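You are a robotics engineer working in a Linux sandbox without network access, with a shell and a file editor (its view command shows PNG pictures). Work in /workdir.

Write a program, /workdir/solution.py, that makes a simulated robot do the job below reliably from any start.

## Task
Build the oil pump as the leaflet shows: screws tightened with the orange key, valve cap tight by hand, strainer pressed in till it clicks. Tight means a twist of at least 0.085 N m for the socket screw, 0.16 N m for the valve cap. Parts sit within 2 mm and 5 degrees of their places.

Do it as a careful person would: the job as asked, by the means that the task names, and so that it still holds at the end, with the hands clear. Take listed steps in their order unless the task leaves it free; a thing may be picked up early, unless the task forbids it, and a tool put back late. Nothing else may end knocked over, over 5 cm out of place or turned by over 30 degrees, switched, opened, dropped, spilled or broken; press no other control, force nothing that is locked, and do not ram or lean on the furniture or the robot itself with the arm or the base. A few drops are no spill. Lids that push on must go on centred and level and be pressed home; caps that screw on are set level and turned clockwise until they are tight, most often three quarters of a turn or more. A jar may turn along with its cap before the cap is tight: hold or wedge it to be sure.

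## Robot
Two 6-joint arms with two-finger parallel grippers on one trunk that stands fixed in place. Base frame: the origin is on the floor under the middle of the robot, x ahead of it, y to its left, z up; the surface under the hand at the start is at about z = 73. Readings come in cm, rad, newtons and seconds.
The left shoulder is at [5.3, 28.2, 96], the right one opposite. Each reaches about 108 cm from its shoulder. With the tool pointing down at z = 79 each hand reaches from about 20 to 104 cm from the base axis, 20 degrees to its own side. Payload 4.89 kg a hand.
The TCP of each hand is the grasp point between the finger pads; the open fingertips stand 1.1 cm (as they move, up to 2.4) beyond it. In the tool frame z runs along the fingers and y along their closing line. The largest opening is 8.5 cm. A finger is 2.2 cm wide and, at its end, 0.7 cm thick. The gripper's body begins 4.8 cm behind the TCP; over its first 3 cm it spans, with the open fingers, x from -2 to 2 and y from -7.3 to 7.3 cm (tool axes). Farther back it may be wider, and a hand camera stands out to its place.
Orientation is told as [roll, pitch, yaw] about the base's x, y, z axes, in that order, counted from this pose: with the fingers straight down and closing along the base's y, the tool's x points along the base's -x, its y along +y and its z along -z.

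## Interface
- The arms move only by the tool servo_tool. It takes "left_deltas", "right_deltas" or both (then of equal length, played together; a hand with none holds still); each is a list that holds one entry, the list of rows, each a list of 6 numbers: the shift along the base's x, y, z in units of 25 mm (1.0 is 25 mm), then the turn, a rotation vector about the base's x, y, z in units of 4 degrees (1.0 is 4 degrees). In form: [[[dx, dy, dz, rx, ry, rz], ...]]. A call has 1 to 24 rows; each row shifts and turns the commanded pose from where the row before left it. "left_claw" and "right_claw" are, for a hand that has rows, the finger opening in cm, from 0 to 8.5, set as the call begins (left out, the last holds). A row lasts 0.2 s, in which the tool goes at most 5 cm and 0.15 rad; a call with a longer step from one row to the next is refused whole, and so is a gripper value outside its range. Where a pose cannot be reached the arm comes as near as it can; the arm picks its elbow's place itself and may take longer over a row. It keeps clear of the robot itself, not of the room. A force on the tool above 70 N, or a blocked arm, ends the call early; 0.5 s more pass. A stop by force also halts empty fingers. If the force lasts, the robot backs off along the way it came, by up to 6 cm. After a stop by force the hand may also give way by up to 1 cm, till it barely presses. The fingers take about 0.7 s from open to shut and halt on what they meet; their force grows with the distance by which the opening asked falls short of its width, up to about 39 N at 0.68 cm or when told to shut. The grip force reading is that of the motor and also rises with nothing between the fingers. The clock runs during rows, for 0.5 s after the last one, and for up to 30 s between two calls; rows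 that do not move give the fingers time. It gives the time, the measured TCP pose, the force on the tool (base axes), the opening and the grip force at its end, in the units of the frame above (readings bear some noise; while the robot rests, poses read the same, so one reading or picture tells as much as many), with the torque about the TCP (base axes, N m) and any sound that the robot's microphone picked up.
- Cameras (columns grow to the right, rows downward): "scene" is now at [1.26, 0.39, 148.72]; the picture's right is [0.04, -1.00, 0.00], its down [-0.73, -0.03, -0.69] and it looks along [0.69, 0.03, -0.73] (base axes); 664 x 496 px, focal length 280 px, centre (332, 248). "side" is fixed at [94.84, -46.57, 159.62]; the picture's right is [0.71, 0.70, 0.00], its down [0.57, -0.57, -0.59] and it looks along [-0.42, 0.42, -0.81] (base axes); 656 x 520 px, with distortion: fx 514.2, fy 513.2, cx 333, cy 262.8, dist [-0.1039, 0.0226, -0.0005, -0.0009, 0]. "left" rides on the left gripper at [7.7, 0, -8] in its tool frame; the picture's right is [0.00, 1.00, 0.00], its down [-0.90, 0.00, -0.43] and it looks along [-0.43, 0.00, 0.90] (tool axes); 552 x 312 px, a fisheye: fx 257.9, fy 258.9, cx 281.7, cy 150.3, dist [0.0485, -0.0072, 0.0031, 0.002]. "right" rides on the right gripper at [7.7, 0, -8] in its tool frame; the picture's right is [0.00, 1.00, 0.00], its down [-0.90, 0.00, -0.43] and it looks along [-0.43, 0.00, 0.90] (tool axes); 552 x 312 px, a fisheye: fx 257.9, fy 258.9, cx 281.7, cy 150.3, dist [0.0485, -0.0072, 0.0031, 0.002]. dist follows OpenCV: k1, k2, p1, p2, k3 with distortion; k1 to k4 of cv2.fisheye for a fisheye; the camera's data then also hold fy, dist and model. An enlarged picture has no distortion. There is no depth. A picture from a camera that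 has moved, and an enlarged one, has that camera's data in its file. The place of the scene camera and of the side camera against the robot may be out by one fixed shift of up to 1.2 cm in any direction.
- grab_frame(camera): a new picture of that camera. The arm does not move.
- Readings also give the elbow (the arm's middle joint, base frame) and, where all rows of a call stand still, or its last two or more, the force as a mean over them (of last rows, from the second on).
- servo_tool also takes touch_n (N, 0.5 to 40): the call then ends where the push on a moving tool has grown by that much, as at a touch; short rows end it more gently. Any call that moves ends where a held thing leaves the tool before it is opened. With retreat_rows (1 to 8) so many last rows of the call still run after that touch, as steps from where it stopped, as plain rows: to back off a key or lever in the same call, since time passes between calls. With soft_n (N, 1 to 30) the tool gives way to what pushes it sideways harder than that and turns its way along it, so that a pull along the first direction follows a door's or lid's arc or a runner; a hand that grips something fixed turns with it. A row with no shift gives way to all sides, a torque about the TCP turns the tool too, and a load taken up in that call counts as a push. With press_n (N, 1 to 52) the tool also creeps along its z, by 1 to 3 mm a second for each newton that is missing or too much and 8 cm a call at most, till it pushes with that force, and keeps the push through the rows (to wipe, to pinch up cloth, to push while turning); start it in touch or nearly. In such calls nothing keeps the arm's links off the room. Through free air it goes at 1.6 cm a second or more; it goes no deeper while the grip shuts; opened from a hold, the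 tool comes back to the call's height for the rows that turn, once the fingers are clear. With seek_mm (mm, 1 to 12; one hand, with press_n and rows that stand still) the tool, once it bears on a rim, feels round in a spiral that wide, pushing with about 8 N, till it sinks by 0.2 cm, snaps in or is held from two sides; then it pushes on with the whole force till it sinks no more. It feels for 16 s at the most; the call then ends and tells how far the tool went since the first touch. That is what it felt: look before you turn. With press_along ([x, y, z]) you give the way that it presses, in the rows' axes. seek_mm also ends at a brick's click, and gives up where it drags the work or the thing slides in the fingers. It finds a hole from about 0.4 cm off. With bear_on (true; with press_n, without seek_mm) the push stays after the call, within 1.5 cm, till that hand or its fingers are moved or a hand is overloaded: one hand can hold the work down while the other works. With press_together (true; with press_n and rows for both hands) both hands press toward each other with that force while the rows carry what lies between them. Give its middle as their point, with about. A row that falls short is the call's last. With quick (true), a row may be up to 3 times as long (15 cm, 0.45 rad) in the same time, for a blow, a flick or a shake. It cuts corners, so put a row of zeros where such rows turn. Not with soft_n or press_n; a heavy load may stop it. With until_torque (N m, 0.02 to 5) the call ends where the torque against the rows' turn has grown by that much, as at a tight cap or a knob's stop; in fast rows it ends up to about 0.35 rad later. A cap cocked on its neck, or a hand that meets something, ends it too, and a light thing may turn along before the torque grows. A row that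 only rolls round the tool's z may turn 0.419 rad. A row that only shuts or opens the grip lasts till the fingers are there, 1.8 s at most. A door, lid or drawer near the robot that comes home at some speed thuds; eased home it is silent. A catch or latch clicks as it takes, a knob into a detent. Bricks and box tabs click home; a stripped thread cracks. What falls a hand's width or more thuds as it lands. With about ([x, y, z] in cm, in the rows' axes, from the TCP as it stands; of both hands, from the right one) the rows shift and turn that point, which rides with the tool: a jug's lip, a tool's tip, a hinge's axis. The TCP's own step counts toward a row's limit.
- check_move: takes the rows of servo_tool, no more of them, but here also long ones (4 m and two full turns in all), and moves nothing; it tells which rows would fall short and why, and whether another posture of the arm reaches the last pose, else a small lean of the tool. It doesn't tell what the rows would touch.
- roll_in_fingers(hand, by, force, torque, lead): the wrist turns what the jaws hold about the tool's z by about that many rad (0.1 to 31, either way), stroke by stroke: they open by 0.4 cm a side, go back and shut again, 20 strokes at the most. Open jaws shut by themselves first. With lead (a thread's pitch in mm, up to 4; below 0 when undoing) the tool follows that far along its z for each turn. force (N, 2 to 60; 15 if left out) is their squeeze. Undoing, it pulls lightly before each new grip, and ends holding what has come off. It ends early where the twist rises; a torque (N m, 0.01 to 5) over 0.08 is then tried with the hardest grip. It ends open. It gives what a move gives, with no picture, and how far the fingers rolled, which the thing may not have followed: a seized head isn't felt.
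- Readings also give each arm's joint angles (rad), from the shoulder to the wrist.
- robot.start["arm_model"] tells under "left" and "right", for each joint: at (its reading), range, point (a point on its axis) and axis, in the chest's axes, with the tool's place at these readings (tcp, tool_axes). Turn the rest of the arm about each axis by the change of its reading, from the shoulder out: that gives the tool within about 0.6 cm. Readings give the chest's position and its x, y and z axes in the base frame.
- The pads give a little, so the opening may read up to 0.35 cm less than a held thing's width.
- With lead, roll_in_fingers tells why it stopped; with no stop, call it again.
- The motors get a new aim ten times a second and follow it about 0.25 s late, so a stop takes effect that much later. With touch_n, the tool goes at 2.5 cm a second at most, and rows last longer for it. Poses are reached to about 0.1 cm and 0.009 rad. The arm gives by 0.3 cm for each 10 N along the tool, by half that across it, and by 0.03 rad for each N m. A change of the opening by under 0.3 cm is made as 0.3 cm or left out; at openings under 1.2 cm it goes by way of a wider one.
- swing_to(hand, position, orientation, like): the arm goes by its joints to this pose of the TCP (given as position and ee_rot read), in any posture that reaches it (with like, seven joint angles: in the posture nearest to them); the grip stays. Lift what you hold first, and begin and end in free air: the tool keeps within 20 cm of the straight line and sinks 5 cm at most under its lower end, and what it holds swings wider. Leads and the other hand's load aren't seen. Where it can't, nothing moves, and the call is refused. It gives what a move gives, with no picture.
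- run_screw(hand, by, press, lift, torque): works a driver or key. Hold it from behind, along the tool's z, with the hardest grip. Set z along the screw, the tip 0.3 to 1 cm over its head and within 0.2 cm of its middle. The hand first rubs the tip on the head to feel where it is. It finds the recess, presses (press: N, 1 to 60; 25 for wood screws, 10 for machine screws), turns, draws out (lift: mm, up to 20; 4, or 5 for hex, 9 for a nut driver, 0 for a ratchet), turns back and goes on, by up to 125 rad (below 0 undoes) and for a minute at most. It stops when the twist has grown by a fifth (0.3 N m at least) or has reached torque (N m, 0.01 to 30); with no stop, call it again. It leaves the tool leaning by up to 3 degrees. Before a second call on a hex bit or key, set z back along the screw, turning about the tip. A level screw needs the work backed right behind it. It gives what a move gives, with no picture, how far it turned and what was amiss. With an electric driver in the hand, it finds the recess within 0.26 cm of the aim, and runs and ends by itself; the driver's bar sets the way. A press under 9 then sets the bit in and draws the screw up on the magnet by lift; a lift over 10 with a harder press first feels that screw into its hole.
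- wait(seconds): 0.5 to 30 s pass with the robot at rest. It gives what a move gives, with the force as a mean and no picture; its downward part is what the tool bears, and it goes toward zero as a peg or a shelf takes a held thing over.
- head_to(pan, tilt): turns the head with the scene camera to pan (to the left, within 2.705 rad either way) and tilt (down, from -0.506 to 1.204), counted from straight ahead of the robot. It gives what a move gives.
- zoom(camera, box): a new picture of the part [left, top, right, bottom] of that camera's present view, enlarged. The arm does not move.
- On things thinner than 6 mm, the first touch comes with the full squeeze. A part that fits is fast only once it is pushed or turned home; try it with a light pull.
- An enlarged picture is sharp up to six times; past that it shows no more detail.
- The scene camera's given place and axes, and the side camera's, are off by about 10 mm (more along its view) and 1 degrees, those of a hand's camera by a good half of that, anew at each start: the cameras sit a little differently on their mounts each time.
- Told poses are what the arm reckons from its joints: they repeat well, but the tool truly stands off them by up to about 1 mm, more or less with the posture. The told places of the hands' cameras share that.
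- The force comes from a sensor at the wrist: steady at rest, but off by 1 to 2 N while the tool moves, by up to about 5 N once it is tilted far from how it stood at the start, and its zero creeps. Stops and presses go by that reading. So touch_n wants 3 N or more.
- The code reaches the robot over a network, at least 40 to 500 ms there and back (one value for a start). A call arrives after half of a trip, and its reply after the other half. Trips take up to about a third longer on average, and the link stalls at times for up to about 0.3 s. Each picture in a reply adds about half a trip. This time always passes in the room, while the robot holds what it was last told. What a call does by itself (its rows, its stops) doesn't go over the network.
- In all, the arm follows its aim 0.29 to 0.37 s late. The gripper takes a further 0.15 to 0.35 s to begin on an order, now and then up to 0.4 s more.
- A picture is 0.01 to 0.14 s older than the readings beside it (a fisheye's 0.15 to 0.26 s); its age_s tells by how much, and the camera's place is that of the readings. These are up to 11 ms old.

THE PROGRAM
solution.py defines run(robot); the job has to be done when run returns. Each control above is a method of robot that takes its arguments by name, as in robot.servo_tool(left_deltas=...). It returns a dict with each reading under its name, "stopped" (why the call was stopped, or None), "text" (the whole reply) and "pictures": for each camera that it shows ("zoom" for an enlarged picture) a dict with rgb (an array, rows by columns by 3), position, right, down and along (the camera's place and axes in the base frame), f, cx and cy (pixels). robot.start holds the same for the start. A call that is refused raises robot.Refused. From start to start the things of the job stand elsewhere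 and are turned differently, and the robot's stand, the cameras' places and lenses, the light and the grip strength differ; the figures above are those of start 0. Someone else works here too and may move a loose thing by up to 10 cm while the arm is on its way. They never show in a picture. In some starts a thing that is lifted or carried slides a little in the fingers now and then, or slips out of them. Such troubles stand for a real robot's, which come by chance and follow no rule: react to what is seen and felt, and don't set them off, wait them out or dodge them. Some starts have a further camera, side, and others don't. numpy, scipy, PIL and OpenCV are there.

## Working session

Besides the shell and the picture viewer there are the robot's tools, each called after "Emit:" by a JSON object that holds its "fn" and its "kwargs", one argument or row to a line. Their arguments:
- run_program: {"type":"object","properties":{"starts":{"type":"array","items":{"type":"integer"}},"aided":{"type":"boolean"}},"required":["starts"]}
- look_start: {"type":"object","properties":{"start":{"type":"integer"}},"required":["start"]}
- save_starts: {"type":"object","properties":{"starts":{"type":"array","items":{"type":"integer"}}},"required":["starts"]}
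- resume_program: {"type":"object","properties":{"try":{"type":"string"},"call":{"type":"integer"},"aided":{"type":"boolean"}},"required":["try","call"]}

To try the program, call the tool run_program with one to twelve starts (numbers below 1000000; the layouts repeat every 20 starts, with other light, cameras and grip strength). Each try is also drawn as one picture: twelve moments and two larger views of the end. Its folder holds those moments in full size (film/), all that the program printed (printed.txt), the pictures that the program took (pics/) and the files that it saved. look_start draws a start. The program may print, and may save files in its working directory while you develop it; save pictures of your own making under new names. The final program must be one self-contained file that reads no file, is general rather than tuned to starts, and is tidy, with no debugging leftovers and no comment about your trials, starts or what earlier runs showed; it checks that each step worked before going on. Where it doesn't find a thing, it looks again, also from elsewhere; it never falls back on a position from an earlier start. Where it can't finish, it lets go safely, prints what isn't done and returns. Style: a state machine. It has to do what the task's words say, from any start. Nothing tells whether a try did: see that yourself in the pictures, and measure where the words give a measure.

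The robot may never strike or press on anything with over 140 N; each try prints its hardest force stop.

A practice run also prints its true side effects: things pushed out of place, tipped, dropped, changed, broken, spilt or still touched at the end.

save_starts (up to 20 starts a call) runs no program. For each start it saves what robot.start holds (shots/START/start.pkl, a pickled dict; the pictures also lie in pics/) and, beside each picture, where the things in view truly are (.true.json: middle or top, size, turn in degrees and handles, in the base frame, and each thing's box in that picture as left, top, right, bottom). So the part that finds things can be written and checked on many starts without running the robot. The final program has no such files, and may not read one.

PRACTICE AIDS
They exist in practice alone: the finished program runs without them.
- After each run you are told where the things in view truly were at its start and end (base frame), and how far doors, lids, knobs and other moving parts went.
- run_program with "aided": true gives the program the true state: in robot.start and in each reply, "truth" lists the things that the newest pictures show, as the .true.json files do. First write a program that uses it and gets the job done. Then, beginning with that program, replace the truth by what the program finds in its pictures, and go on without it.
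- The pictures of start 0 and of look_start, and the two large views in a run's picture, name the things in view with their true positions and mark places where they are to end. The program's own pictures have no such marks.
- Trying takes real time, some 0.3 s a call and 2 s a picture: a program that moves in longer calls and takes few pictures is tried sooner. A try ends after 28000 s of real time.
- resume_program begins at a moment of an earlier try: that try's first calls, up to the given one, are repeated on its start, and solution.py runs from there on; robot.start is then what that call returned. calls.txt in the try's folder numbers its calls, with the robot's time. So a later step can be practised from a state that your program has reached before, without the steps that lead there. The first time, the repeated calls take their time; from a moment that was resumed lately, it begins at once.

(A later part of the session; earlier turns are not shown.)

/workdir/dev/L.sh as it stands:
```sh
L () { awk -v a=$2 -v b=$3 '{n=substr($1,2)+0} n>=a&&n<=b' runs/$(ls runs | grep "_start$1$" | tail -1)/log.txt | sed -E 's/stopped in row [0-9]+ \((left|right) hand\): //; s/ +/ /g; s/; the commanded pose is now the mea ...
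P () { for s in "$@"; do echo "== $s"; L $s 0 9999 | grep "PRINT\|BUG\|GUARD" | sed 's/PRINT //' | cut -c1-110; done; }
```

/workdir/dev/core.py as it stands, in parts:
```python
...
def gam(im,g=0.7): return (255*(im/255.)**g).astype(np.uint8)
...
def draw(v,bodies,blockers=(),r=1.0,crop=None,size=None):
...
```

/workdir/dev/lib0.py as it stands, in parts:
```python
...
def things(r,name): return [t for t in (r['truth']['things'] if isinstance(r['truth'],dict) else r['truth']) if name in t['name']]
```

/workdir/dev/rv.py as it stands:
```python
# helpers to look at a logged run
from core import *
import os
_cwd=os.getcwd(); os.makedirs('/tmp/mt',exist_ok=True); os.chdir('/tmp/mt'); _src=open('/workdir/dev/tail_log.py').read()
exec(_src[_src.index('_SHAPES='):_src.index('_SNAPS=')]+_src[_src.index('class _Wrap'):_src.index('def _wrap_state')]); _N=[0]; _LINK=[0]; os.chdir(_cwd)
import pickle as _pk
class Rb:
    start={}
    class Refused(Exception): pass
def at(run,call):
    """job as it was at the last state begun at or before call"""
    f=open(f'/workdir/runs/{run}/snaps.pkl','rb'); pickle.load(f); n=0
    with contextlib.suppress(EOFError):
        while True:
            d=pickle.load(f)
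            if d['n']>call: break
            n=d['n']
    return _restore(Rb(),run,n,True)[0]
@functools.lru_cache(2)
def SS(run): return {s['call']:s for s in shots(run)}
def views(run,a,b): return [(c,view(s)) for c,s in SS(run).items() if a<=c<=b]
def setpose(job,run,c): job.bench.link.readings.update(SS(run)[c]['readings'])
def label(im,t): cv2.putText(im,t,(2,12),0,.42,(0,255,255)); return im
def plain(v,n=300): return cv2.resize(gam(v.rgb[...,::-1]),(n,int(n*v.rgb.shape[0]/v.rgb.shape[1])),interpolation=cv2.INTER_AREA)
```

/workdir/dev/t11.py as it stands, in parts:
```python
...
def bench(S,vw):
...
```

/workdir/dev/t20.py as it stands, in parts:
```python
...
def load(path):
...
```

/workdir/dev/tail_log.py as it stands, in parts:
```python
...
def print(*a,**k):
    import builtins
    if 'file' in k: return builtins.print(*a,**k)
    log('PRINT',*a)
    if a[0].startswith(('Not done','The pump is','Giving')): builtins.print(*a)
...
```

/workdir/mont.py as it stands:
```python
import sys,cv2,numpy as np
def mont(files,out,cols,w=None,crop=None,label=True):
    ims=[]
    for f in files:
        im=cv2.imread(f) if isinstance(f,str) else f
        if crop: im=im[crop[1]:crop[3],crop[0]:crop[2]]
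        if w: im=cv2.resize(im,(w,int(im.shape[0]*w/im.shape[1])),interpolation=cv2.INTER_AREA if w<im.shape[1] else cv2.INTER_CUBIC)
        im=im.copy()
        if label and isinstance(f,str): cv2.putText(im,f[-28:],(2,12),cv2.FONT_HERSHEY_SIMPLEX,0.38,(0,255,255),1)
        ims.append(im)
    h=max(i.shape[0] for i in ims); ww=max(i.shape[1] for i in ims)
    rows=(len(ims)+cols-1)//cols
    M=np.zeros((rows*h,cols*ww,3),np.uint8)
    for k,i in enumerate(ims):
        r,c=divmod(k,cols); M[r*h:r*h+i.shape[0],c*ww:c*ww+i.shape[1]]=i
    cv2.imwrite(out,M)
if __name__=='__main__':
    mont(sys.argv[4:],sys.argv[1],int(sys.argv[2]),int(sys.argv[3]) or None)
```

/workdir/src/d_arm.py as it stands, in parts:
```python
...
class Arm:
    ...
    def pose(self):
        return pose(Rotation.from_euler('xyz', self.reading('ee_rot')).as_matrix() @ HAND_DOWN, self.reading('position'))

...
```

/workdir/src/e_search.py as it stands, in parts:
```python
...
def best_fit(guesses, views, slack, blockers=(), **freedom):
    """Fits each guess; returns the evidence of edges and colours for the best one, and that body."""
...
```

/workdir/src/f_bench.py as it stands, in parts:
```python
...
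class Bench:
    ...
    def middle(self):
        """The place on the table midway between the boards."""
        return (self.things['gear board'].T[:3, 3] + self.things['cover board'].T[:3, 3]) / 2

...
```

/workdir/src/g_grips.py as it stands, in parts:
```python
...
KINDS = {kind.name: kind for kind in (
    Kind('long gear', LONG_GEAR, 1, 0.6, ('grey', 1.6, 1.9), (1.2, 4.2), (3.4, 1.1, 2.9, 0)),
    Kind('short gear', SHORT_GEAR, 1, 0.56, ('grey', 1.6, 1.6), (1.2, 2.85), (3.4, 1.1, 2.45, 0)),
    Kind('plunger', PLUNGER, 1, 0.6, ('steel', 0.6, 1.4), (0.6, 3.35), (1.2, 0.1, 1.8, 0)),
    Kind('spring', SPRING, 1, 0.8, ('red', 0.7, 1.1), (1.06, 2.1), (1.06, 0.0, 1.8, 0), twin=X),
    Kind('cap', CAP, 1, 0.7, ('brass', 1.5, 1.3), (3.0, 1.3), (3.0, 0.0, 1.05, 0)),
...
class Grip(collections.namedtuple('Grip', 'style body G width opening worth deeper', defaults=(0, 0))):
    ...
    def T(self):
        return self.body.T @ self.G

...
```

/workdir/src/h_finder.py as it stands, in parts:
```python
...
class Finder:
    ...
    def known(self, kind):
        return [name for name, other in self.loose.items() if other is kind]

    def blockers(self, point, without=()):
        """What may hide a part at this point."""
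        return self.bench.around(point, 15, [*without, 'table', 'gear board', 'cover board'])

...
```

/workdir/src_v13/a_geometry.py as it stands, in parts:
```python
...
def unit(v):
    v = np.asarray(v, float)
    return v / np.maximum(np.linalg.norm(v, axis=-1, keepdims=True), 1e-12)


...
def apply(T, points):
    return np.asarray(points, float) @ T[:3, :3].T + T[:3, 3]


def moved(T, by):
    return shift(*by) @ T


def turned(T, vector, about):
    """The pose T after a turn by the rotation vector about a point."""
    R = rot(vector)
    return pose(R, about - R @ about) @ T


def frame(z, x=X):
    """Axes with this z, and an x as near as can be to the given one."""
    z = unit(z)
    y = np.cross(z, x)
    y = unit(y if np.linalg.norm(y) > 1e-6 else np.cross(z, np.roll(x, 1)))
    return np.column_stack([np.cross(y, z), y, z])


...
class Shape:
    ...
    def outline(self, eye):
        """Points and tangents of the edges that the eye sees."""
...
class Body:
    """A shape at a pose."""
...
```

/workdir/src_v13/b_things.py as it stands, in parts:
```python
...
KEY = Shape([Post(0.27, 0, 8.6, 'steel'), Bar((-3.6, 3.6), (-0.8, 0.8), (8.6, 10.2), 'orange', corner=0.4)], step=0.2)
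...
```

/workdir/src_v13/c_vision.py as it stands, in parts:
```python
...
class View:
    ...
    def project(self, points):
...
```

```bash
cd /workdir; . dev/L.sh; W=135 L 15 505 530 | grep -v "look_at_base\|RECOVER"; echo ...; W=135 L 15 640 1012 | grep -v "look_at_base\|RECOVER\|FIND cpu\|PICK cpu"
```

```text
[505 1093] < run_s r [65.18, 2.2, 89.99] [-0.5, -0.5, -0.8] turned: 8.762
[506 1095] ## screw 1 tight OFFER r cpu 128
[509 1100] look_at_load 0.04 [0. 0. 0.] 0deg
[510 1104] < servo r {'touch_n': 5} [65.27, 2.26, 90.92] [-1.6, 0.2, 0.5] touch
[513 1105] look_at_load 0.03 [0. 0. 0.] 0deg
[514 1107] < servo r {'touch_n': 5} [65.27, 2.38, 90.94] [-0.5, 0.4, -0.1] touch
[515 1108] < servo r {'touch_n': 5} [65.26, 2.4, 90.94] [-1.0, 0.0, 0.2] touch
[515 1108] PRINT screw 1 tight: the part met something over its place
[517 1112] ## screw 1 tight MEASURE r cpu 128
[526 1134] sight_load 1.03 [-0.01 -0.01 1.56] 0deg 1.02 [-0.02 -0.01 1.52] 0deg
[526 1134] measure [-0.04 -0.01 12.1 ] [ 0.01 0. -1. ]
[526 1134] ## key back in its post OFFER r cpu 132
[529 1143] look_at_load 0.03 [0. 0. 0.] 0deg
...
[642 1673] look_at_load 0.02 [0. 0. 0.] 0deg
[645 1676] look_at_load 0.01 [0. 0. 0.] 0deg
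[646 1678] ## screw 3 tight FIT r cpu 151
[647 1720] < run_s r [69.33, -1.5, 89.03] [-0.9, 0.6, 0.2] turned: 5.76 / stopped: the twist has grown
[648 1722] ## key back in its post OFFER r cpu 151
[652 1728] look_at_load 0.03 [0. 0. 0.] 0deg
[655 1732] look_at_load inf [0. 0. 0.] 0deg
[655 1732] ## key back in its post MEASURE r cpu 152
[663 1753] sight_load 1.01 [-0. -0.01 0.23] 0deg 1.06 [-0.05 -0.02 0.21] 0deg
[663 1753] measure [-0.02 -0.04 10.62] [ 0.02 0.01 -1. ]
[663 1753] ## key back in its post OFFER r cpu 155
[664 1760] < servo r [62.75, -20.71, 92.88] [-1.2, 0.0, -1.0] heard: thud / the held thing left the tool
[664 1760] PRINT key back in its post: the right arm was stopped: the held thing left the tool
[679 1771] spot key ['1.01', '0.94']
[685 1784] examine key 17 1.03 [ 73.05 -34.6 74.65] ax[-0.8 0.6 0.02] 0
[685 1784] choose_grip right ROUGH w 7.20 open 8.40 lean 0 worth 0.72
[690 1796] close_on right 2.40 T [-4.99 -0. 1.72] [ 1. 0. -0.02]
[691 1798] < servo r {'touch_n': 12} [73.08, -34.62, 78.23] [-0.4, 0.6, -3.0] the held thing left the tool
[692 1801] < servo r {'touch_n': 12} [73.14, -34.59, 82.15] [-1.4, 0.1, -0.9] heard: thud, thud
[692 1801] PRINT key back in its post: the load has slipped from the right hand
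[707 1813] spot key ['1.06']
[713 1824] examine key 18 0.96 [ 75. -38.22 74.79] ax[-0.62 0.78 0. ] 810
[713 1824] choose_grip right FLANK w 0.54 open 1.74 lean 0 worth 1.61
[717 1833] < servo r {'touch_n': 5} [74.72, -37.79, 79.7] [-0.9, -0.2, 0.2] touch
[718 1834] < servo r {'touch_n': 5} [74.72, -37.78, 79.7] [-1.2, 0.0, 1.3] touch
[718 1834] PRINT key back in its post: the fingers met something on their way to the part
[727 1848] examine key 18 0.95 [ 74.99 -38.22 75.08] ax[-0.63 0.78 -0.06] 806
[727 1848] choose_grip right FLANK w 0.54 open 1.74 lean 13 worth 1.54
[733 1861] close_on right 0.56 T [-5.69 0. 1.79] [ 1. -0. -0.]
[734 1864] ## key back in its post HAND_OVER r cpu 165
[743 1885] sight_load 1.14 [ 0.08 -0.12 0.63] 3deg
[748 1899] close_on left 1.59 T [ 0. -0. 9.86] [ 0. 0. -1.]
[751 1907] ## key back in its post MEASURE l cpu 171
[757 1926] < servo l [44.99, -0.73, 97.83] [-0.4, 0.7, 0.7] heard: thud / the held thing left the tool
[757 1926] PRINT key back in its post: the left arm was stopped: the held thing left the tool
[772 1940] spot key ['0.92', '0.88']
[780 1960] examine key 19 0.97 [44.71 5.28 73.8 ] ax[0.61 0.79 0.02] 7
[780 1960] choose_grip left ROUGH w 7.23 open 8.43 lean 0 worth 0.72
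[785 1973] close_on left 0.56 T [5.18 0. 1.68] [-1. -0. -0.02]
[786 1976] ## key back in its post LAY_DOWN l cpu 179
[788 1980] < servo l {'touch_n': 4} [46.03, 4.49, 75.37] [0.0, 0.0, 1.3] touch
[789 1982] < servo l {'touch_n': 4} [46.02, 4.49, 75.37] [0.0, 0.3, 0.7] touch
[791 1986] lay_down [45.97 4.43 73.79] ax[0.61 0.79 0.02]
[798 1995] examine key 20 1.02 [46.11 4.56 73.83] ax[ 0.61 0.79 -0. ] 19
[798 1995] choose_grip left FLANK w 0.54 open 1.74 lean 13 worth 1.54
[803 2008] < servo l {'touch_n': 3} [46.15, 5.22, 75.65] [-0.5, -0.2, 1.0] touch
[804 2009] < servo l {'touch_n': 3} [46.1, 5.22, 75.65] [-1.2, -0.1, 0.8] touch
[805 2011] close_on left 0.56 T [ 5.7 -0. 1.86] [-1. 0. -0.]
[806 2014] ## key back in its post HAND_OVER l cpu 181
[816 2036] sight_load 1.08 [-0.01 0.09 0.22] 1deg
[821 2049] close_on right 1.59 T [-0.04 -0. 9.92] [ 0. 0. -1.]
[824 2057] ## key back in its post MEASURE r cpu 186
[834 2080] sight_load 1.03 [0.07 0. 0.02] 0deg 1.03 [ 0.03 -0. 0.01] 0deg
[834 2080] measure [ 0.01 -0. 9.94] [ 0. 0. -1.]
[834 2080] ## key back in its post OFFER r cpu 190
[837 2090] look_at_load inf [0. 0. 0.] 0deg
[837 2090] ## key back in its post MEASURE r cpu 191
[845 2111] sight_load 1.01 [0.04 0. 0.05] 0deg 1.01 [-0.03 0. 0.03] 0deg
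[845 2111] measure [0.01 0. 9.98] [ 0. -0. -1.]
[845 2111] ## key back in its post OFFER r cpu 195
[848 2120] look_at_load 0.03 [0. 0. 0.] 0deg
[851 2124] look_at_load 0.02 [0. 0. 0.] 0deg
[852 2126] ## key back in its post FIT r cpu 196
[854 2137] sinks True [-0.05 -0.06 -0.21]
[856 2141] ## key back in its post CHECK cpu 196
[858 2141] inspect 1 0.10 [0. 0. 0.99]
[865 2152] inspect 3 0.15 [-0.01 -0.01 0.55]
[865 2152] PRINT key back in its post: the part is not at its place
[878 2161] spot key ['1.01']
[884 2172] examine key 21 0.95 [ 78.1 -41.16 74.31] ax[ 0.46 -0.88 -0.08] 813
[884 2172] choose_grip right FLANK w 0.54 open 1.74 lean 4 worth 1.59
[889 2184] < servo r {'touch_n': 3} [78.45, -41.9, 76.37] [-1.9, -0.1, 0.2] touch
[890 2186] < servo r {'touch_n': 3} [78.46, -41.85, 76.37] [-1.8, 0.1, 0.7] touch
[892 2189] PRINT key back in its post: the fingers shut to 0.00 cm instead of 0.54 cm
[901 2203] examine key 21 0.98 [ 78.85 -40.84 74.34] ax[ 0.52 -0.85 -0.08] 776
[901 2203] choose_grip right FLANK w 0.54 open 1.74 lean 14 worth 1.54
[906 2215] < servo r {'touch_n': 3} [78.75, -41.73, 76.55] [-1.3, 0.4, 0.2] touch
[907 2216] < servo r {'touch_n': 3} [78.73, -41.74, 76.55] [-1.2, 0.4, -0.2] touch
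[909 2220] PRINT key back in its post: the fingers shut to 0.00 cm instead of 0.54 cm
[918 2233] examine key 21 0.94 [ 78.25 -41.24 74.27] ax[ 0.53 -0.85 -0.07] 764
[918 2233] choose_grip right ROUGH w 7.24 open 8.44 lean 17 worth -0.10
[923 2246] < servo r [78.2, -40.8, 76.5] [-3.8, -1.1, 3.6] the held thing left the tool
[923 2246] close_on right 0.56 T [4.02 0.02 3.19] [-0.97 -0. -0.22]
[924 2249] ## key back in its post LAY_DOWN r cpu 202
[926 2256] < servo r {'touch_n': 4} [45.81, -25.32, 76.05] [-2.1, -0.6, -1.2] touch
[927 2258] < servo r {'touch_n': 4} [45.82, -25.29, 75.83] [-3.0, -0.6, -0.1] touch
[930 2263] lay_down [ 45.93 -25.59 73.57] ax[ 0.53 -0.84 -0.06]
[937 2272] examine key 22 0.94 [ 46.02 -25.62 74.06] ax[ 0.52 -0.85 -0.03] 66
[937 2272] choose_grip right FLANK w 0.54 open 1.74 lean 13 worth 1.54
[943 2286] close_on right 0.56 T [ 5.68 -0. 1.72] [-1. 0. -0.]
[944 2290] < servo r {'touch_n': 12} [47.28, -25.76, 81.17] [-2.3, -0.8, -0.9] the held thing left the tool
[944 2290] PRINT key back in its post: the load has slipped from the right hand
[959 2302] spot key ['1.05']
[965 2314] examine key 23 0.95 [ 44.11 -24.21 73.19] ax[ 0.66 -0.75 0.05] 2
[965 2314] choose_grip right ROUGH w 7.27 open 8.47 lean 0 worth 0.12
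[969 2325] < servo r {'touch_n': 3} [44.13, -24.2, 74.1] [-0.9, 0.1, 0.9] touch
[970 2327] < servo r [44.34, -24.07, 75.42] [-1.9, 0.5, 7.4] the force on the tool passed its limit at 70 N (the reading
[970 2327] close_on right 0.56 T [ 5.13 -0.02 2.48] [-1. 0. -0.05]
[971 2331] ## key back in its post LAY_DOWN r cpu 207
[973 2336] < servo r {'touch_n': 4} [46.0, -25.59, 75.39] [-0.7, -0.1, 0.2] touch
[974 2337] < servo r {'touch_n': 4} [46.0, -25.59, 75.39] [-0.7, -0.2, 0.0] touch
[976 2341] lay_down [ 45.97 -25.57 73.16] ax[ 0.65 -0.76 0.05]
[983 2350] examine key 24 0.96 [ 45.92 -25.52 73.33] ax[ 0.64 -0.77 0.04] 2
[983 2350] choose_grip right FLANK w 0.54 open 1.74 lean 9 worth 0.97
[988 2363] < servo r {'touch_n': 3} [46.37, -26.07, 75.57] [-1.8, -0.9, 0.2] touch
[989 2364] < servo r {'touch_n': 3} [46.36, -26.06, 75.57] [-1.9, -0.8, 0.6] touch
[990 2366] close_on right 0.56 T [ 5.36 -0. 3.3 ] [-0.98 0. -0.19]
[991 2369] ## key back in its post HAND_OVER r cpu 209
[1001 2392] sight_load 1.09 [ 0.07 0.02 -0.62] 2deg
[1006 2405] close_on left 1.56 T [-0.08 -0. 9.78] [ 0. 0. -1.]
[1009 2414] ## key back in its post MEASURE l cpu 215
```

```bash
cd /workdir/dev; export OMP_NUM_THREADS=1 OPENBLAS_NUM_THREADS=1; grep -n "def " core.py; cat > t52.py <<'EOF'
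from rv import *
run='014_start15'; ims=[]
for c in (884,937,965,983):
    j=at(run,c); name=j.finder.known(KINDS['key'])[0]; body=j.bench.things[name]
    vs=[v for _,v in views(run,c-6,c)][-3:]
    print(c,body.middle,body.axis,body.T[:3,0],[ (v.eye-body.middle).round(0) for v in vs])
    for v in vs: ims.append(label(cv2.resize(draw(v,[body]),(400,400)),str(c)))
mont(ims,'/workdir/v/a.png',3)
EOF
python3 t52.py
```

```text
7:def gam(im,g=0.7): return (255*(im/255.)**g).astype(np.uint8)
8:def shots(run):
14:def view(s,err=None,white=None):
18:def draw(v,bodies,blockers=(),r=1.0,crop=None,size=None):
28:def tpose(t):
884 [ 78.101 -41.162  74.306] [ 0.46  -0.885 -0.075] [ 0.885  0.463 -0.035] [array([-2., -0., 20.]), array([-10.,   5.,  17.]), array([-10.,  -6.,  17.])]
937 [ 46.018 -25.625  74.061] [ 0.519 -0.855 -0.028] [ 0.854  0.519 -0.033] [array([-2., -0., 20.]), array([-10.,   5.,  17.]), array([-10.,  -5.,  17.])]
965 [ 44.108 -24.208  73.191] [ 0.661 -0.749  0.049] [ 0.751  0.659 -0.049] [array([-2., -0., 21.]), array([-10.,   5.,  18.]), array([-10.,  -5.,  18.])]
983 [ 45.918 -25.518  73.331] [ 0.639 -0.769  0.04 ] [ 0.77   0.638 -0.029] [array([-2., -0., 21.]), array([-10.,   5.,  18.]), array([-10.,  -5.,  18.])]
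```

View /workdir/v/a.png

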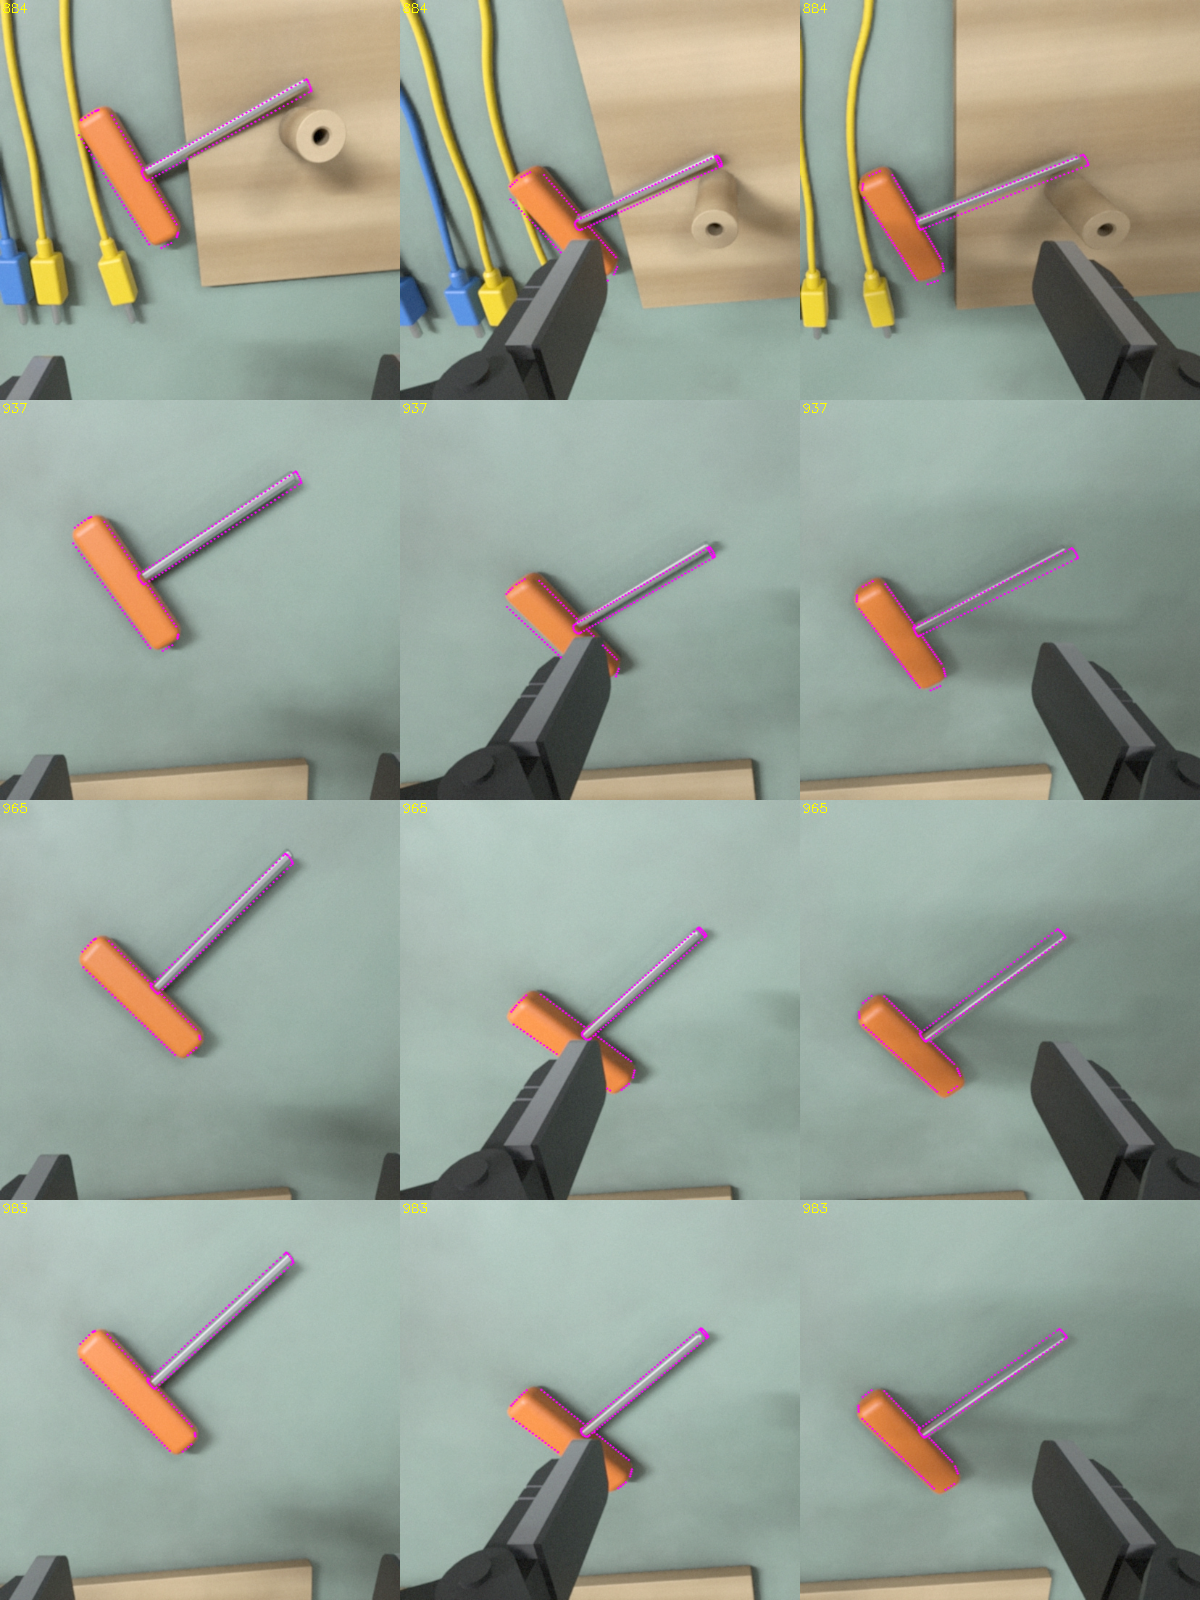

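```bash
cd /workdir/dev; export OMP_NUM_THREADS=1 OPENBLAS_NUM_THREADS=1; cat > t53.py <<'EOF'
from rv import *
for run,cs in (('014_start15',(685,713,727,780,798,884,901,937,965,983)),('014_start14',(542,559,579,597,754))):
  for c in cs:
    j=at(run,c); name=j.finder.known(KINDS['key'])[0]; body=j.bench.things[name]
    vs=[v for _,v in views(run,c-6,c)][-3:]; bl=j.finder.blockers(body.middle,[name]); res=[]
    side=unit(np.cross(body.axis,Z)); way=unit(np.mean([v.eye for v in vs],0)-body.middle)
    for dz,dp,ds in itertools.product((-.6,-.3,0,.3,.6),(-.06,0,.06),(-.15,0,.15)):
        g=body.at(moved(turned(body.T,dp*side,body.middle),dz*way+ds*side))
        e,b=best_fit([g],vs,.25,bl); res.append((e,b))
    res.sort(key=lambda p:-p[0]); f=lambda b:'tip %.2f hnd %.2f'%(b.T[2,3],apply(b.T,9.4*Z)[2])
    out=[];
    for e,b in res:
        if all(abs(b.T[2,3]-o.T[2,3])+abs(b.middle[2]-o.middle[2])>.25 for _,o in out): out.append((e,b))
    print(c,f(body),'|',' | '.join('%.2f %s'%(e,f(b)) for e,b in out[:3]),flush=True)
EOF
python3 t53.py
```

```text
685 tip 74.56 hnd 74.72 | 1.03 tip 74.41 hnd 74.57 | 1.02 tip 73.55 hnd 74.42 | 1.01 tip 74.22 hnd 74.38
713 tip 74.78 hnd 74.80 | 1.00 tip 74.50 hnd 74.34 | 0.97 tip 74.75 hnd 74.41 | 0.96 tip 74.99 hnd 74.41
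727 tip 75.38 hnd 74.83 | 0.99 tip 74.85 hnd 74.44 | 0.96 tip 75.04 hnd 74.49 | 0.94 tip 74.58 hnd 74.52
780 tip 73.70 hnd 73.89 | 0.99 tip 74.71 hnd 73.71 | 0.98 tip 73.49 hnd 73.72 | 0.98 tip 72.87 hnd 73.47
798 tip 73.85 hnd 73.81 | 1.02 tip 73.68 hnd 73.63 | 1.00 tip 73.95 hnd 73.66 | 1.00 tip 74.58 hnd 73.68
884 tip 74.69 hnd 73.98 | 0.97 tip 74.43 hnd 73.45 | 0.95 tip 74.11 hnd 73.48 | 0.94 tip 74.62 hnd 73.68
901 tip 74.75 hnd 74.01 | 0.98 tip 74.50 hnd 73.75 | 0.96 tip 74.79 hnd 73.71 | 0.93 tip 74.21 hnd 73.69
937 tip 74.20 hnd 73.94 | 0.94 tip 73.88 hnd 73.59 | 0.94 tip 74.22 hnd 73.58 | 0.92 tip 74.08 hnd 74.15
965 tip 72.94 hnd 73.40 | 0.96 tip 72.79 hnd 72.74 | 0.96 tip 73.80 hnd 73.55 | 0.94 tip 72.93 hnd 73.40
983 tip 73.13 hnd 73.50 | 0.98 tip 73.15 hnd 73.47 | 0.95 tip 74.15 hnd 73.58 | 0.95 tip 73.56 hnd 73.60
542 tip 74.91 hnd 74.91 | 1.05 tip 74.56 hnd 74.65 | 1.02 tip 74.74 hnd 74.67 | 1.00 tip 75.30 hnd 74.59
559 tip 74.70 hnd 74.87 | 0.99 tip 74.54 hnd 74.70 | 0.97 tip 75.17 hnd 74.53 | 0.96 tip 74.32 hnd 74.53
579 tip 74.22 hnd 73.86 | 0.99 tip 74.28 hnd 73.90 | 0.99 tip 73.51 hnd 73.44 | 0.99 tip 72.97 hnd 73.58
597 tip 74.31 hnd 74.01 | 1.00 tip 74.33 hnd 74.00 | 0.97 tip 74.53 hnd 73.98 | 0.97 tip 72.98 hnd 73.62
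754 tip 73.34 hnd 73.94 | 1.05 tip 73.09 hnd 73.79 | 1.02 tip 73.31 hnd 73.79 | 1.00 tip 72.88 hnd 73.56
```

```bash
cd /workdir/dev; export OMP_NUM_THREADS=1 OPENBLAS_NUM_THREADS=1; python3 - <<'EOF'
import json,glob
for f in glob.glob('/workdir/shots/[23]/pics/*right*.true.json')[:2]:
    d=json.load(open(f)); d=d if isinstance(d,list) else d.get('things',d)
    print([t for t in d if 'key' in str(t)])
EOF
sed -n 18,27p core.py; cat > t54.py <<'EOF'
from rv import *
run='014_start15'; ims=[]
for c in (798,965):
    j=at(run,c); name=j.finder.known(KINDS['key'])[0]; body=j.bench.things[name]
    vs=[v for _,v in views(run,c-6,c)][-3:]
    a=unit(body.axis*(1,1,0)); ax=frame(a,np.cross(Z,a)); H=apply(body.T,9.4*Z); H[2]=73.8
    g=Body(KEY,pose(ax,H-9.4*a))
    e,b=best_fit([g.at(moved(g.T,(x,y,0))) for x in(-.3,0,.3) for y in (-.3,0,.3)],vs,.25,give=(1,1,.001,1e-4,1e-4,.5)); print(e,b.middle)
    for v in vs:
        u,w=v.project(apply(b.T,7*Z)).astype(int); k=int(5.2*v.f/np.linalg.norm(v.eye-b.middle)); 
        im=gam(v.rgb[...,::-1]); s=520/(2*k); M=np.array([[s,0,260-s*u],[0,s,260-s*w]]); im=cv2.warpAffine(im,M,(520,520),flags=cv2.INTER_CUBIC)
        p,_=v.outline(b)
        for q in v.project(apply(b.T,p))[::2]: cv2.circle(im,tuple((q*s+M[:,2]).round().astype(int)),1,(255,0,255),-1)
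        ims.append(im)
mont(ims,'/workdir/v/a.png',3)
EOF
python3 t54.py
```

```text
[{'name': 't-handled hex key', 'centre': [77.1, -30.8, 79.0], 'size': [7.2, 1.6, 10.2], 'yaw': -87.0, 'tilt': 0, 'foot_top_z': [73.9, 84.1], 'box': [271, 156, 321, 184]}]
[{'name': 't-handled hex key', 'centre': [75.2, -29.2, 79.0], 'size': [7.2, 1.6, 10.2], 'yaw': -89.0, 'tilt': 0, 'foot_top_z': [73.9, 84.1], 'box': [182, 210, 203, 240]}]
def draw(v,bodies,blockers=(),r=1.0,crop=None,size=None):
    im=gam(v.rgb[...,::-1]).copy()
    for b in bodies:
        p,t=v.outline(b,blockers)
        for u in v.project(apply(b.T,p)): cv2.circle(im,(int(u[0]*16),int(u[1]*16)),int(16*r),(255,0,255),-1,cv2.LINE_AA,4)
    if crop:
        b=bodies[0]; u=v.project(b.middle); h=crop*b.shape.reach*v.f/np.linalg.norm(b.middle-v.eye)
        n=size or 250; k=n/(2*h)
        im=cv2.warpAffine(im,np.array([[k,0,n/2-k*u[0]],[0,k,n/2-k*u[1]]]),(n,n),flags=cv2.INTER_AREA if k<1 else cv2.INTER_CUBIC)
    return im
0.9807740564055416 [45.994  4.456 73.8  ]
0.8774758495970341 [ 43.909 -24.166  73.8  ]
```

View /workdir/v/a.png

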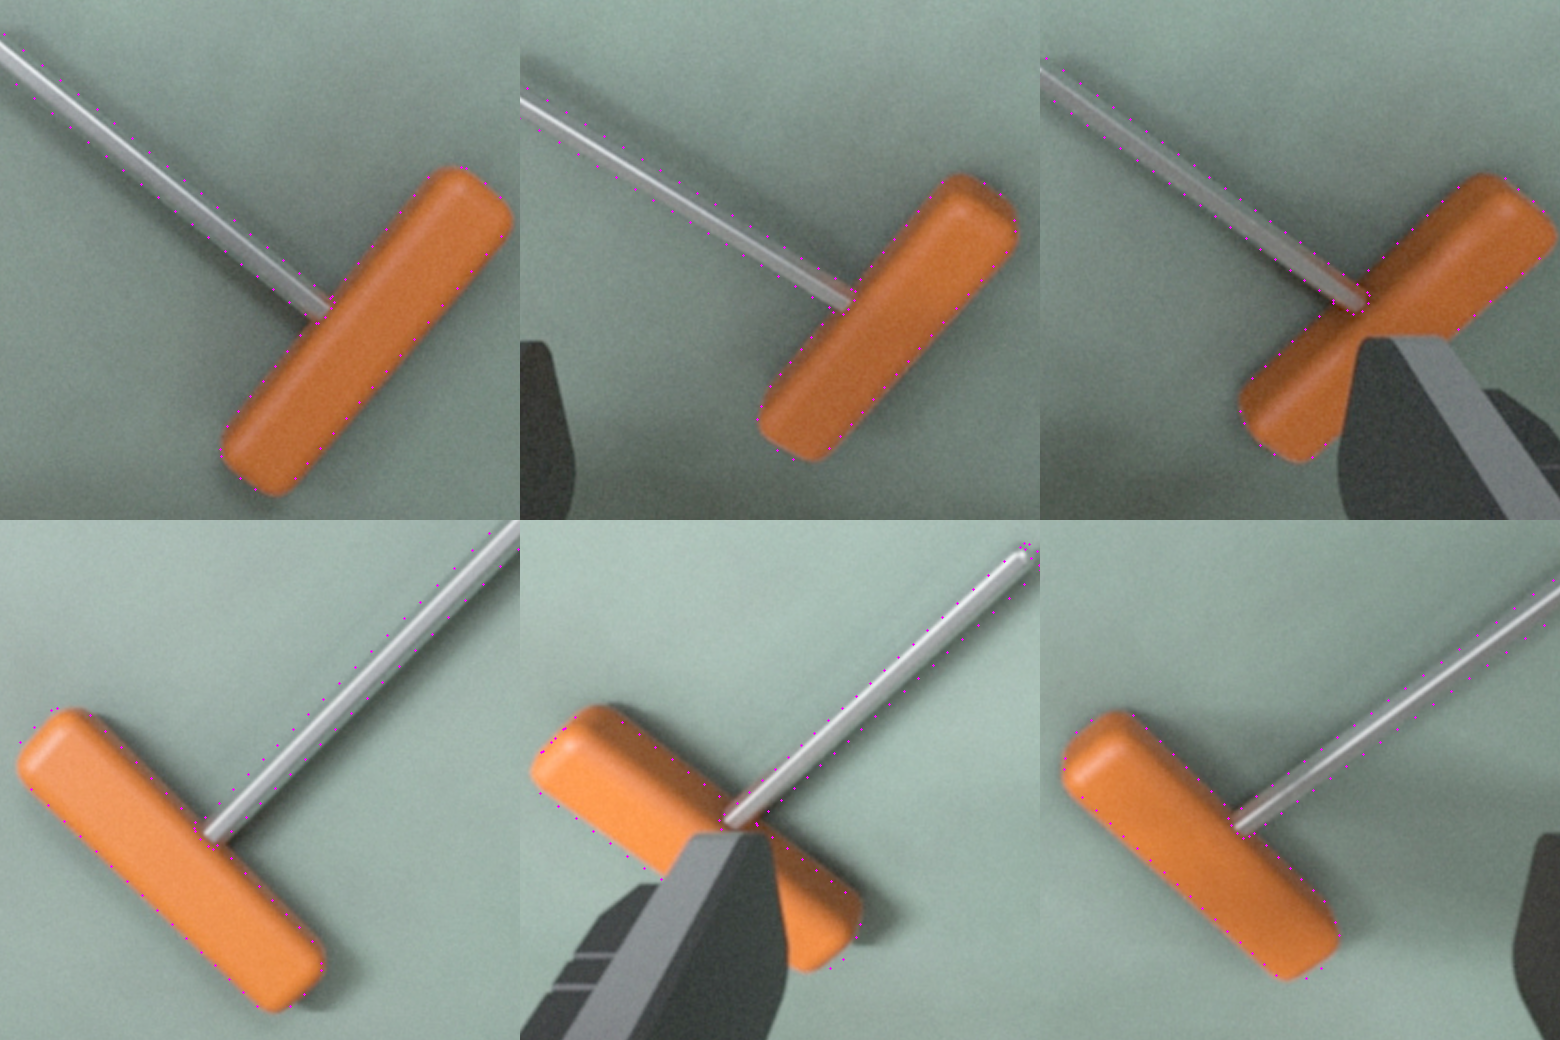

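```bash
cd /workdir/dev; export OMP_NUM_THREADS=1 OPENBLAS_NUM_THREADS=1; awk '/^--- (887|888|889|890|891|892) /{p=1} /^--- 893 /{p=0} p' ../runs/014_start15/replies.txt | grep "^---\|right_position\|right_width\|right_wrist_force\|finger_force" | cut -c1-150 | head -30; cat > t55.py <<'EOF'
from rv import *
ims=[]
for run,a,b in (('014_start15',885,890),('014_start15',902,906),('014_start14',543,547),('014_start14',560,564)):
    j=at(run,a); name=j.finder.known(KINDS['key'])[0]; body=j.bench.things[name]
    for c,v in views(run,a,b): ims.append(label(cv2.resize(draw(v,[body,j.bench.things['cover board']]),(600,600)),str(c)))
mont(ims,'/workdir/v/a.png',2)
EOF
python3 t55.py
```

```text
--- 887 key back in its post PICK zoom {'camera': 'right', 'box': [140, 5, 440, 305]} 
--- 888 key back in its post PICK servo_tool {'touch_n': 5, 'right_deltas': 7} 
left_finger_force: 0.1
right_position: [78.52, -41.89, 76.73]
right_wrist_force: [-1.7, 0.0, -0.7]
right_width: 1.72
right_finger_force: 0.0
--- 889 key back in its post PICK servo_tool {'touch_n': 3, 'right_deltas': 10} 
left_finger_force: 0.0
right_position: [78.45, -41.9, 76.37]
right_wrist_force: [-1.9, -0.1, 0.2]
right_width: 1.72
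right_finger_force: 0.0
--- 890 key back in its post PICK servo_tool {'touch_n': 3, 'right_deltas': 5} 
left_finger_force: 0.1
right_position: [78.46, -41.85, 76.37]
right_wrist_force: [-1.8, 0.1, 0.7]
right_width: 1.72
right_finger_force: 0.0
--- 891 key back in its post PICK servo_tool {'right_deltas': 1, 'right_claw': 0.0} 
left_finger_force: 0.1
right_position: [78.52, -41.89, 76.74]
right_wrist_force: [-1.6, 0.1, 7.1]
right_width: 0.0
right_finger_force: 34.2
--- 892 key back in its post PICK servo_tool {'right_deltas': 1, 'right_claw': 1.74} 
left_finger_force: 0.2
right_position: [78.54, -41.93, 76.82]
right_wrist_force: [-1.3, 0.0, 1.6]
right_width: 1.8
```

View /workdir/v/a.png

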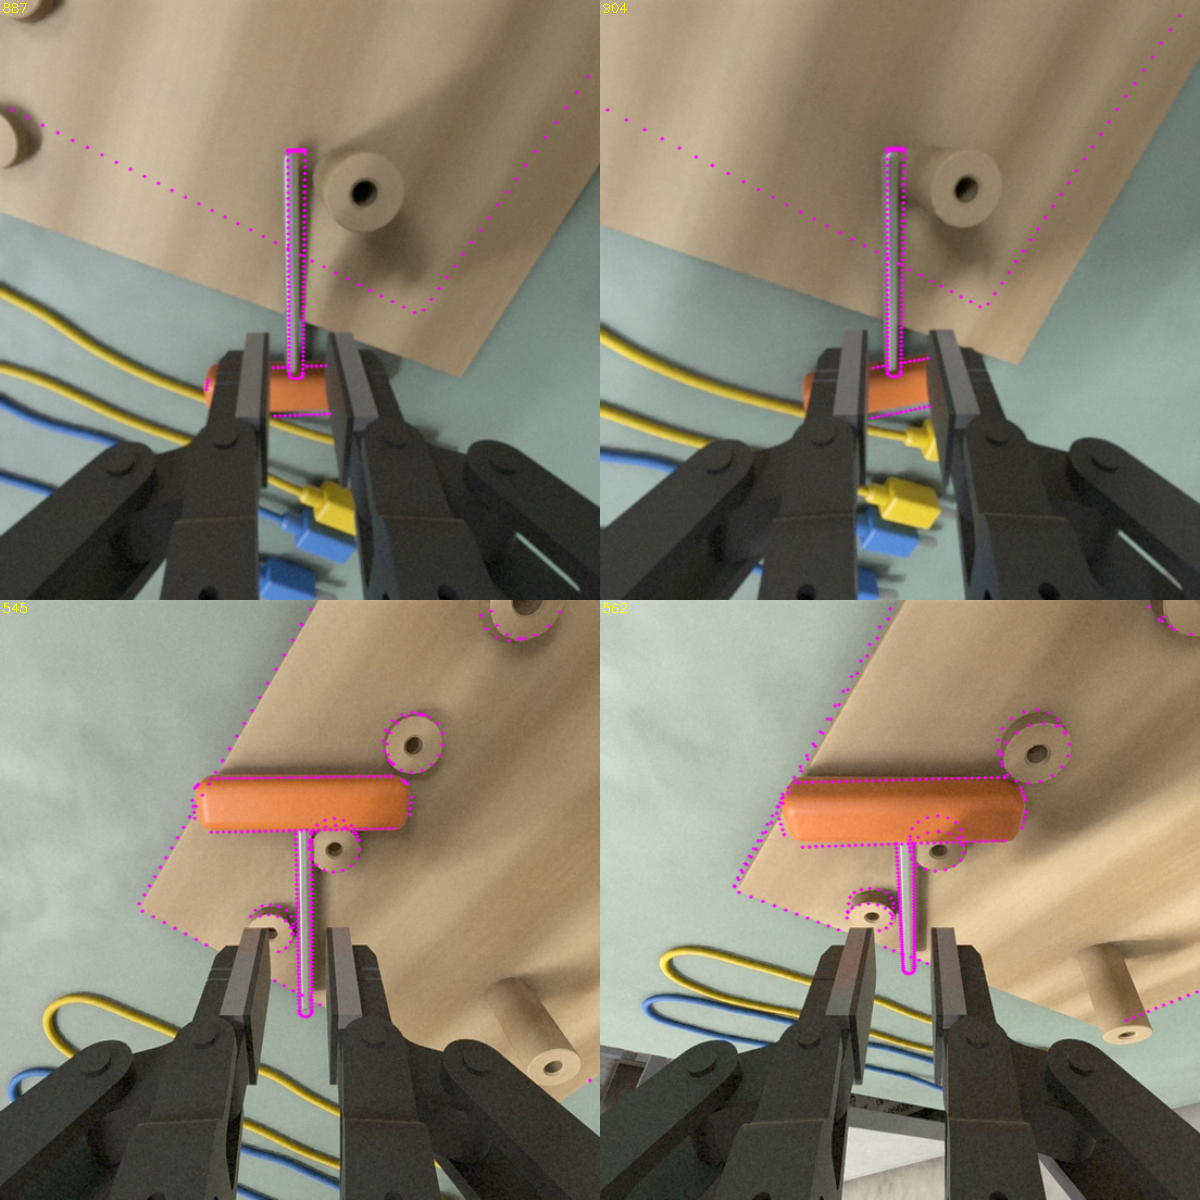

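```bash
cd /workdir; . dev/L.sh; for s in 21 57 26 15; do echo == $s; L $s 0 9999 | grep -A3 "tight MEASURE" | grep "sight_load" | head -4; done; for f in runs/013_start*/log.txt; do grep -A2 "tight MEASURE" $f | grep sight_load | head -1 | cut -c1-100; done | head -12; python3 - <<'EOF'
import pickle,glob
for f in sorted(glob.glob('/workdir/dev/world*.pkl')):
    W=pickle.load(open(f,'rb')); print(W['table'][0][0].round(0),W['gear board'][0,3].round(0),end=' | ')
EOF
echo; W=120 L 57 118 300 | grep -v "look_at_base\|RECOVER\|FIND cpu\|PICK cpu\|< servo" | head -70
```

```text
== 21
[414 921] sight_load 1.09 [-0.18 0.01 0.11] 1deg 1.09 [-0.05 0. 0.11] 0deg
== 57
[614 1106] sight_load 0.99 [0.08 0. 0.05] 0deg 1.00 [ 0.05 -0. 0.05] 0deg
== 26
[405 705] sight_load 1.02 [-0.07 0. 0.04] 0deg 1.04 [-0.01 -0. 0.07] 0deg
[417 732] sight_load 1.00 [-0. -0. -0.02] 0deg 1.02 [0. 0. 0.02] 0deg
[438 826] sight_load 1.03 [ 0.03 -0. 0.02] 0deg 1.03 [-0.03 0. 0.02] 0deg
[462 927] sight_load 1.03 [-0.02 -0.01 -0.02] 0deg 1.04 [ 0.06 -0. -0.03] 0deg
== 15
[476 931] sight_load 1.01 [ 0.1 -0.01 0.19] 0deg 0.99 [ 0.03 -0.01 0.21] 0deg
[488 960] sight_load 1.02 [-0.08 0. 0.55] 0deg 1.01 [-0.05 0. 0.5 ] 0deg
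[526 1134] sight_load 1.03 [-0.01 -0.01 1.56] 0deg 1.02 [-0.02 -0.01 1.52] 0deg
[562 1210] sight_load 0.98 [ 0.01 -0.01 0.17] 1deg 0.99 [ 0. -0.01 0.17] 0deg
[383 712]   sight_load 1.10 [0.03 0.   0.06] 0deg
[546 887]   sight_load 1.10 [ 0.15 -0.01  0.16] 0deg
[461 845]   sight_load 1.10 [0.18 0.01 0.87] 1deg
[449 879]   sight_load 1.11 [-0.22 -0.    0.1 ] 0deg
[363 591]   sight_load 1.11 [-0.01  0.    0.07] 0deg
[469 775]   sight_load 1.02 [-0.08  0.    0.04] 0deg
[511 851]   sight_load 1.00 [-0.05 -0.    0.38] 1deg
[442 720]   sight_load 0.98 [-0.13 -0.    0.05] 0deg
33.0 71.0 | 34.0 71.0 | 34.0 71.0 | 26.0 62.0 | 26.0 61.0 | 26.0 61.0 | 34.0 70.0 | 33.0 71.0 | 33.0 68.0 | 30.0 65.0 | 26.0 61.0 | 26.0 61.0 | 
[118 204] ## short gear HAND_OVER l cpu 56
[127 222] sight_load 0.62 [ 0.17 -0.1 0.02] 1deg
[132 235] close_on right 1.22 T [ 0.02 -0. 5.31] [ 0. 0. -1.]
[135 243] ## short gear OFFER r cpu 63
[138 246] look_at_load 0.10 [-0.1 -0.01 -0. ] 0deg
[141 249] look_at_load 0.03 [ 0.02 -0.02 0.01] 0deg
[142 251] ## short gear FIT r cpu 64
[144 256] sinks False [-0.03 0.03 1.57]
[148 263] sinks False [-0.03 0.04 1.57]
[152 270] sinks False [-0.08 0.04 1.58]
[156 278] sinks False [-0.07 0.05 1.57]
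[160 284] sinks False [0. 0.05 1.61]
[164 291] sinks False [0. 0.06 1.58]
[168 298] sinks False [-0.07 0.08 1.58]
[172 304] sinks False [-0.13 0.03 1.59]
[176 312] sinks False [-0.07 -0.14 1.6 ]
[180 318] sinks False [0.13 0.1 1.63]
[180 318] PRINT short gear: the part does not go in
[182 322] ## short gear MEASURE r cpu 64
[191 343] sight_load 0.98 [-0.04 0. -0.03] 3deg 1.03 [0.03 0. 0.04] 2deg
[191 343] measure [-0.06 -0.03 5.33] [ 0.04 -0. -1. ]
[191 343] ## short gear OFFER r cpu 68
[194 350] look_at_load 0.20 [-0.19 -0.04 -0.01] 0deg
[197 353] look_at_load 0.06 [0.06 0.01 0.01] 0deg
[198 355] ## short gear FIT r cpu 69
[200 361] sinks False [ 0.06 -0.03 1.38]
[204 367] sinks False [0.13 0.05 1.55]
[208 374] sinks False [ 0.12 -0.1 1.62]
[212 382] sinks False [ 0. -0.01 1.54]
[216 388] sinks False [ 0.03 -0.01 1.54]
[220 396] sinks False [ 0.05 -0.01 1.54]
[224 402] sinks False [0.03 0.16 1.56]
[228 409] sinks False [-0.02 0.04 1.51]
[232 416] sinks False [ 0.01 -0.14 1.61]
[236 423] sinks False [0.28 0. 1.57]
[236 423] PRINT short gear: the part does not go in
[238 426] ## short gear MEASURE r cpu 69
[246 446] sight_load 0.99 [ 0.25 0.01 -0.02] 3deg 1.00 [0.26 0.01 0.01] 4deg
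[246 446] measure [ 0.06 -0.05 5.33] [-0.02 0. -1. ]
[246 446] ## short gear OFFER r cpu 73
[249 453] look_at_load 0.13 [-0.12 -0.05 0.01] 0deg
[252 456] look_at_load 0.01 [-0.01 0. 0.01] 0deg
[253 457] ## short gear FIT r cpu 73
[255 463] sinks False [ 0.02 -0.04 1.54]
[259 469] sinks False [ 0.15 -0.02 1.56]
[263 477] sinks False [ 0.05 -0.04 1.57]
[267 484] sinks False [ 0.09 -0.02 1.56]
[271 490] sinks False [0.03 0.03 1.52]
[275 497] sinks False [ 0.09 -0.04 1.53]
[279 504] sinks False [0.08 0.14 1.57]
[283 510] sinks False [-0.09 0.05 1.52]
[287 518] sinks False [ 0.07 -0.11 1.55]
[291 525] sinks False [ 0.19 -0.08 1.58]
[291 525] PRINT short gear: the part does not go in
[293 528] ## short gear LAY_DOWN r cpu 74
[298 539] lay_down [40.27 9.3 75.12] ax[-0.01 -0. 1. ]
```

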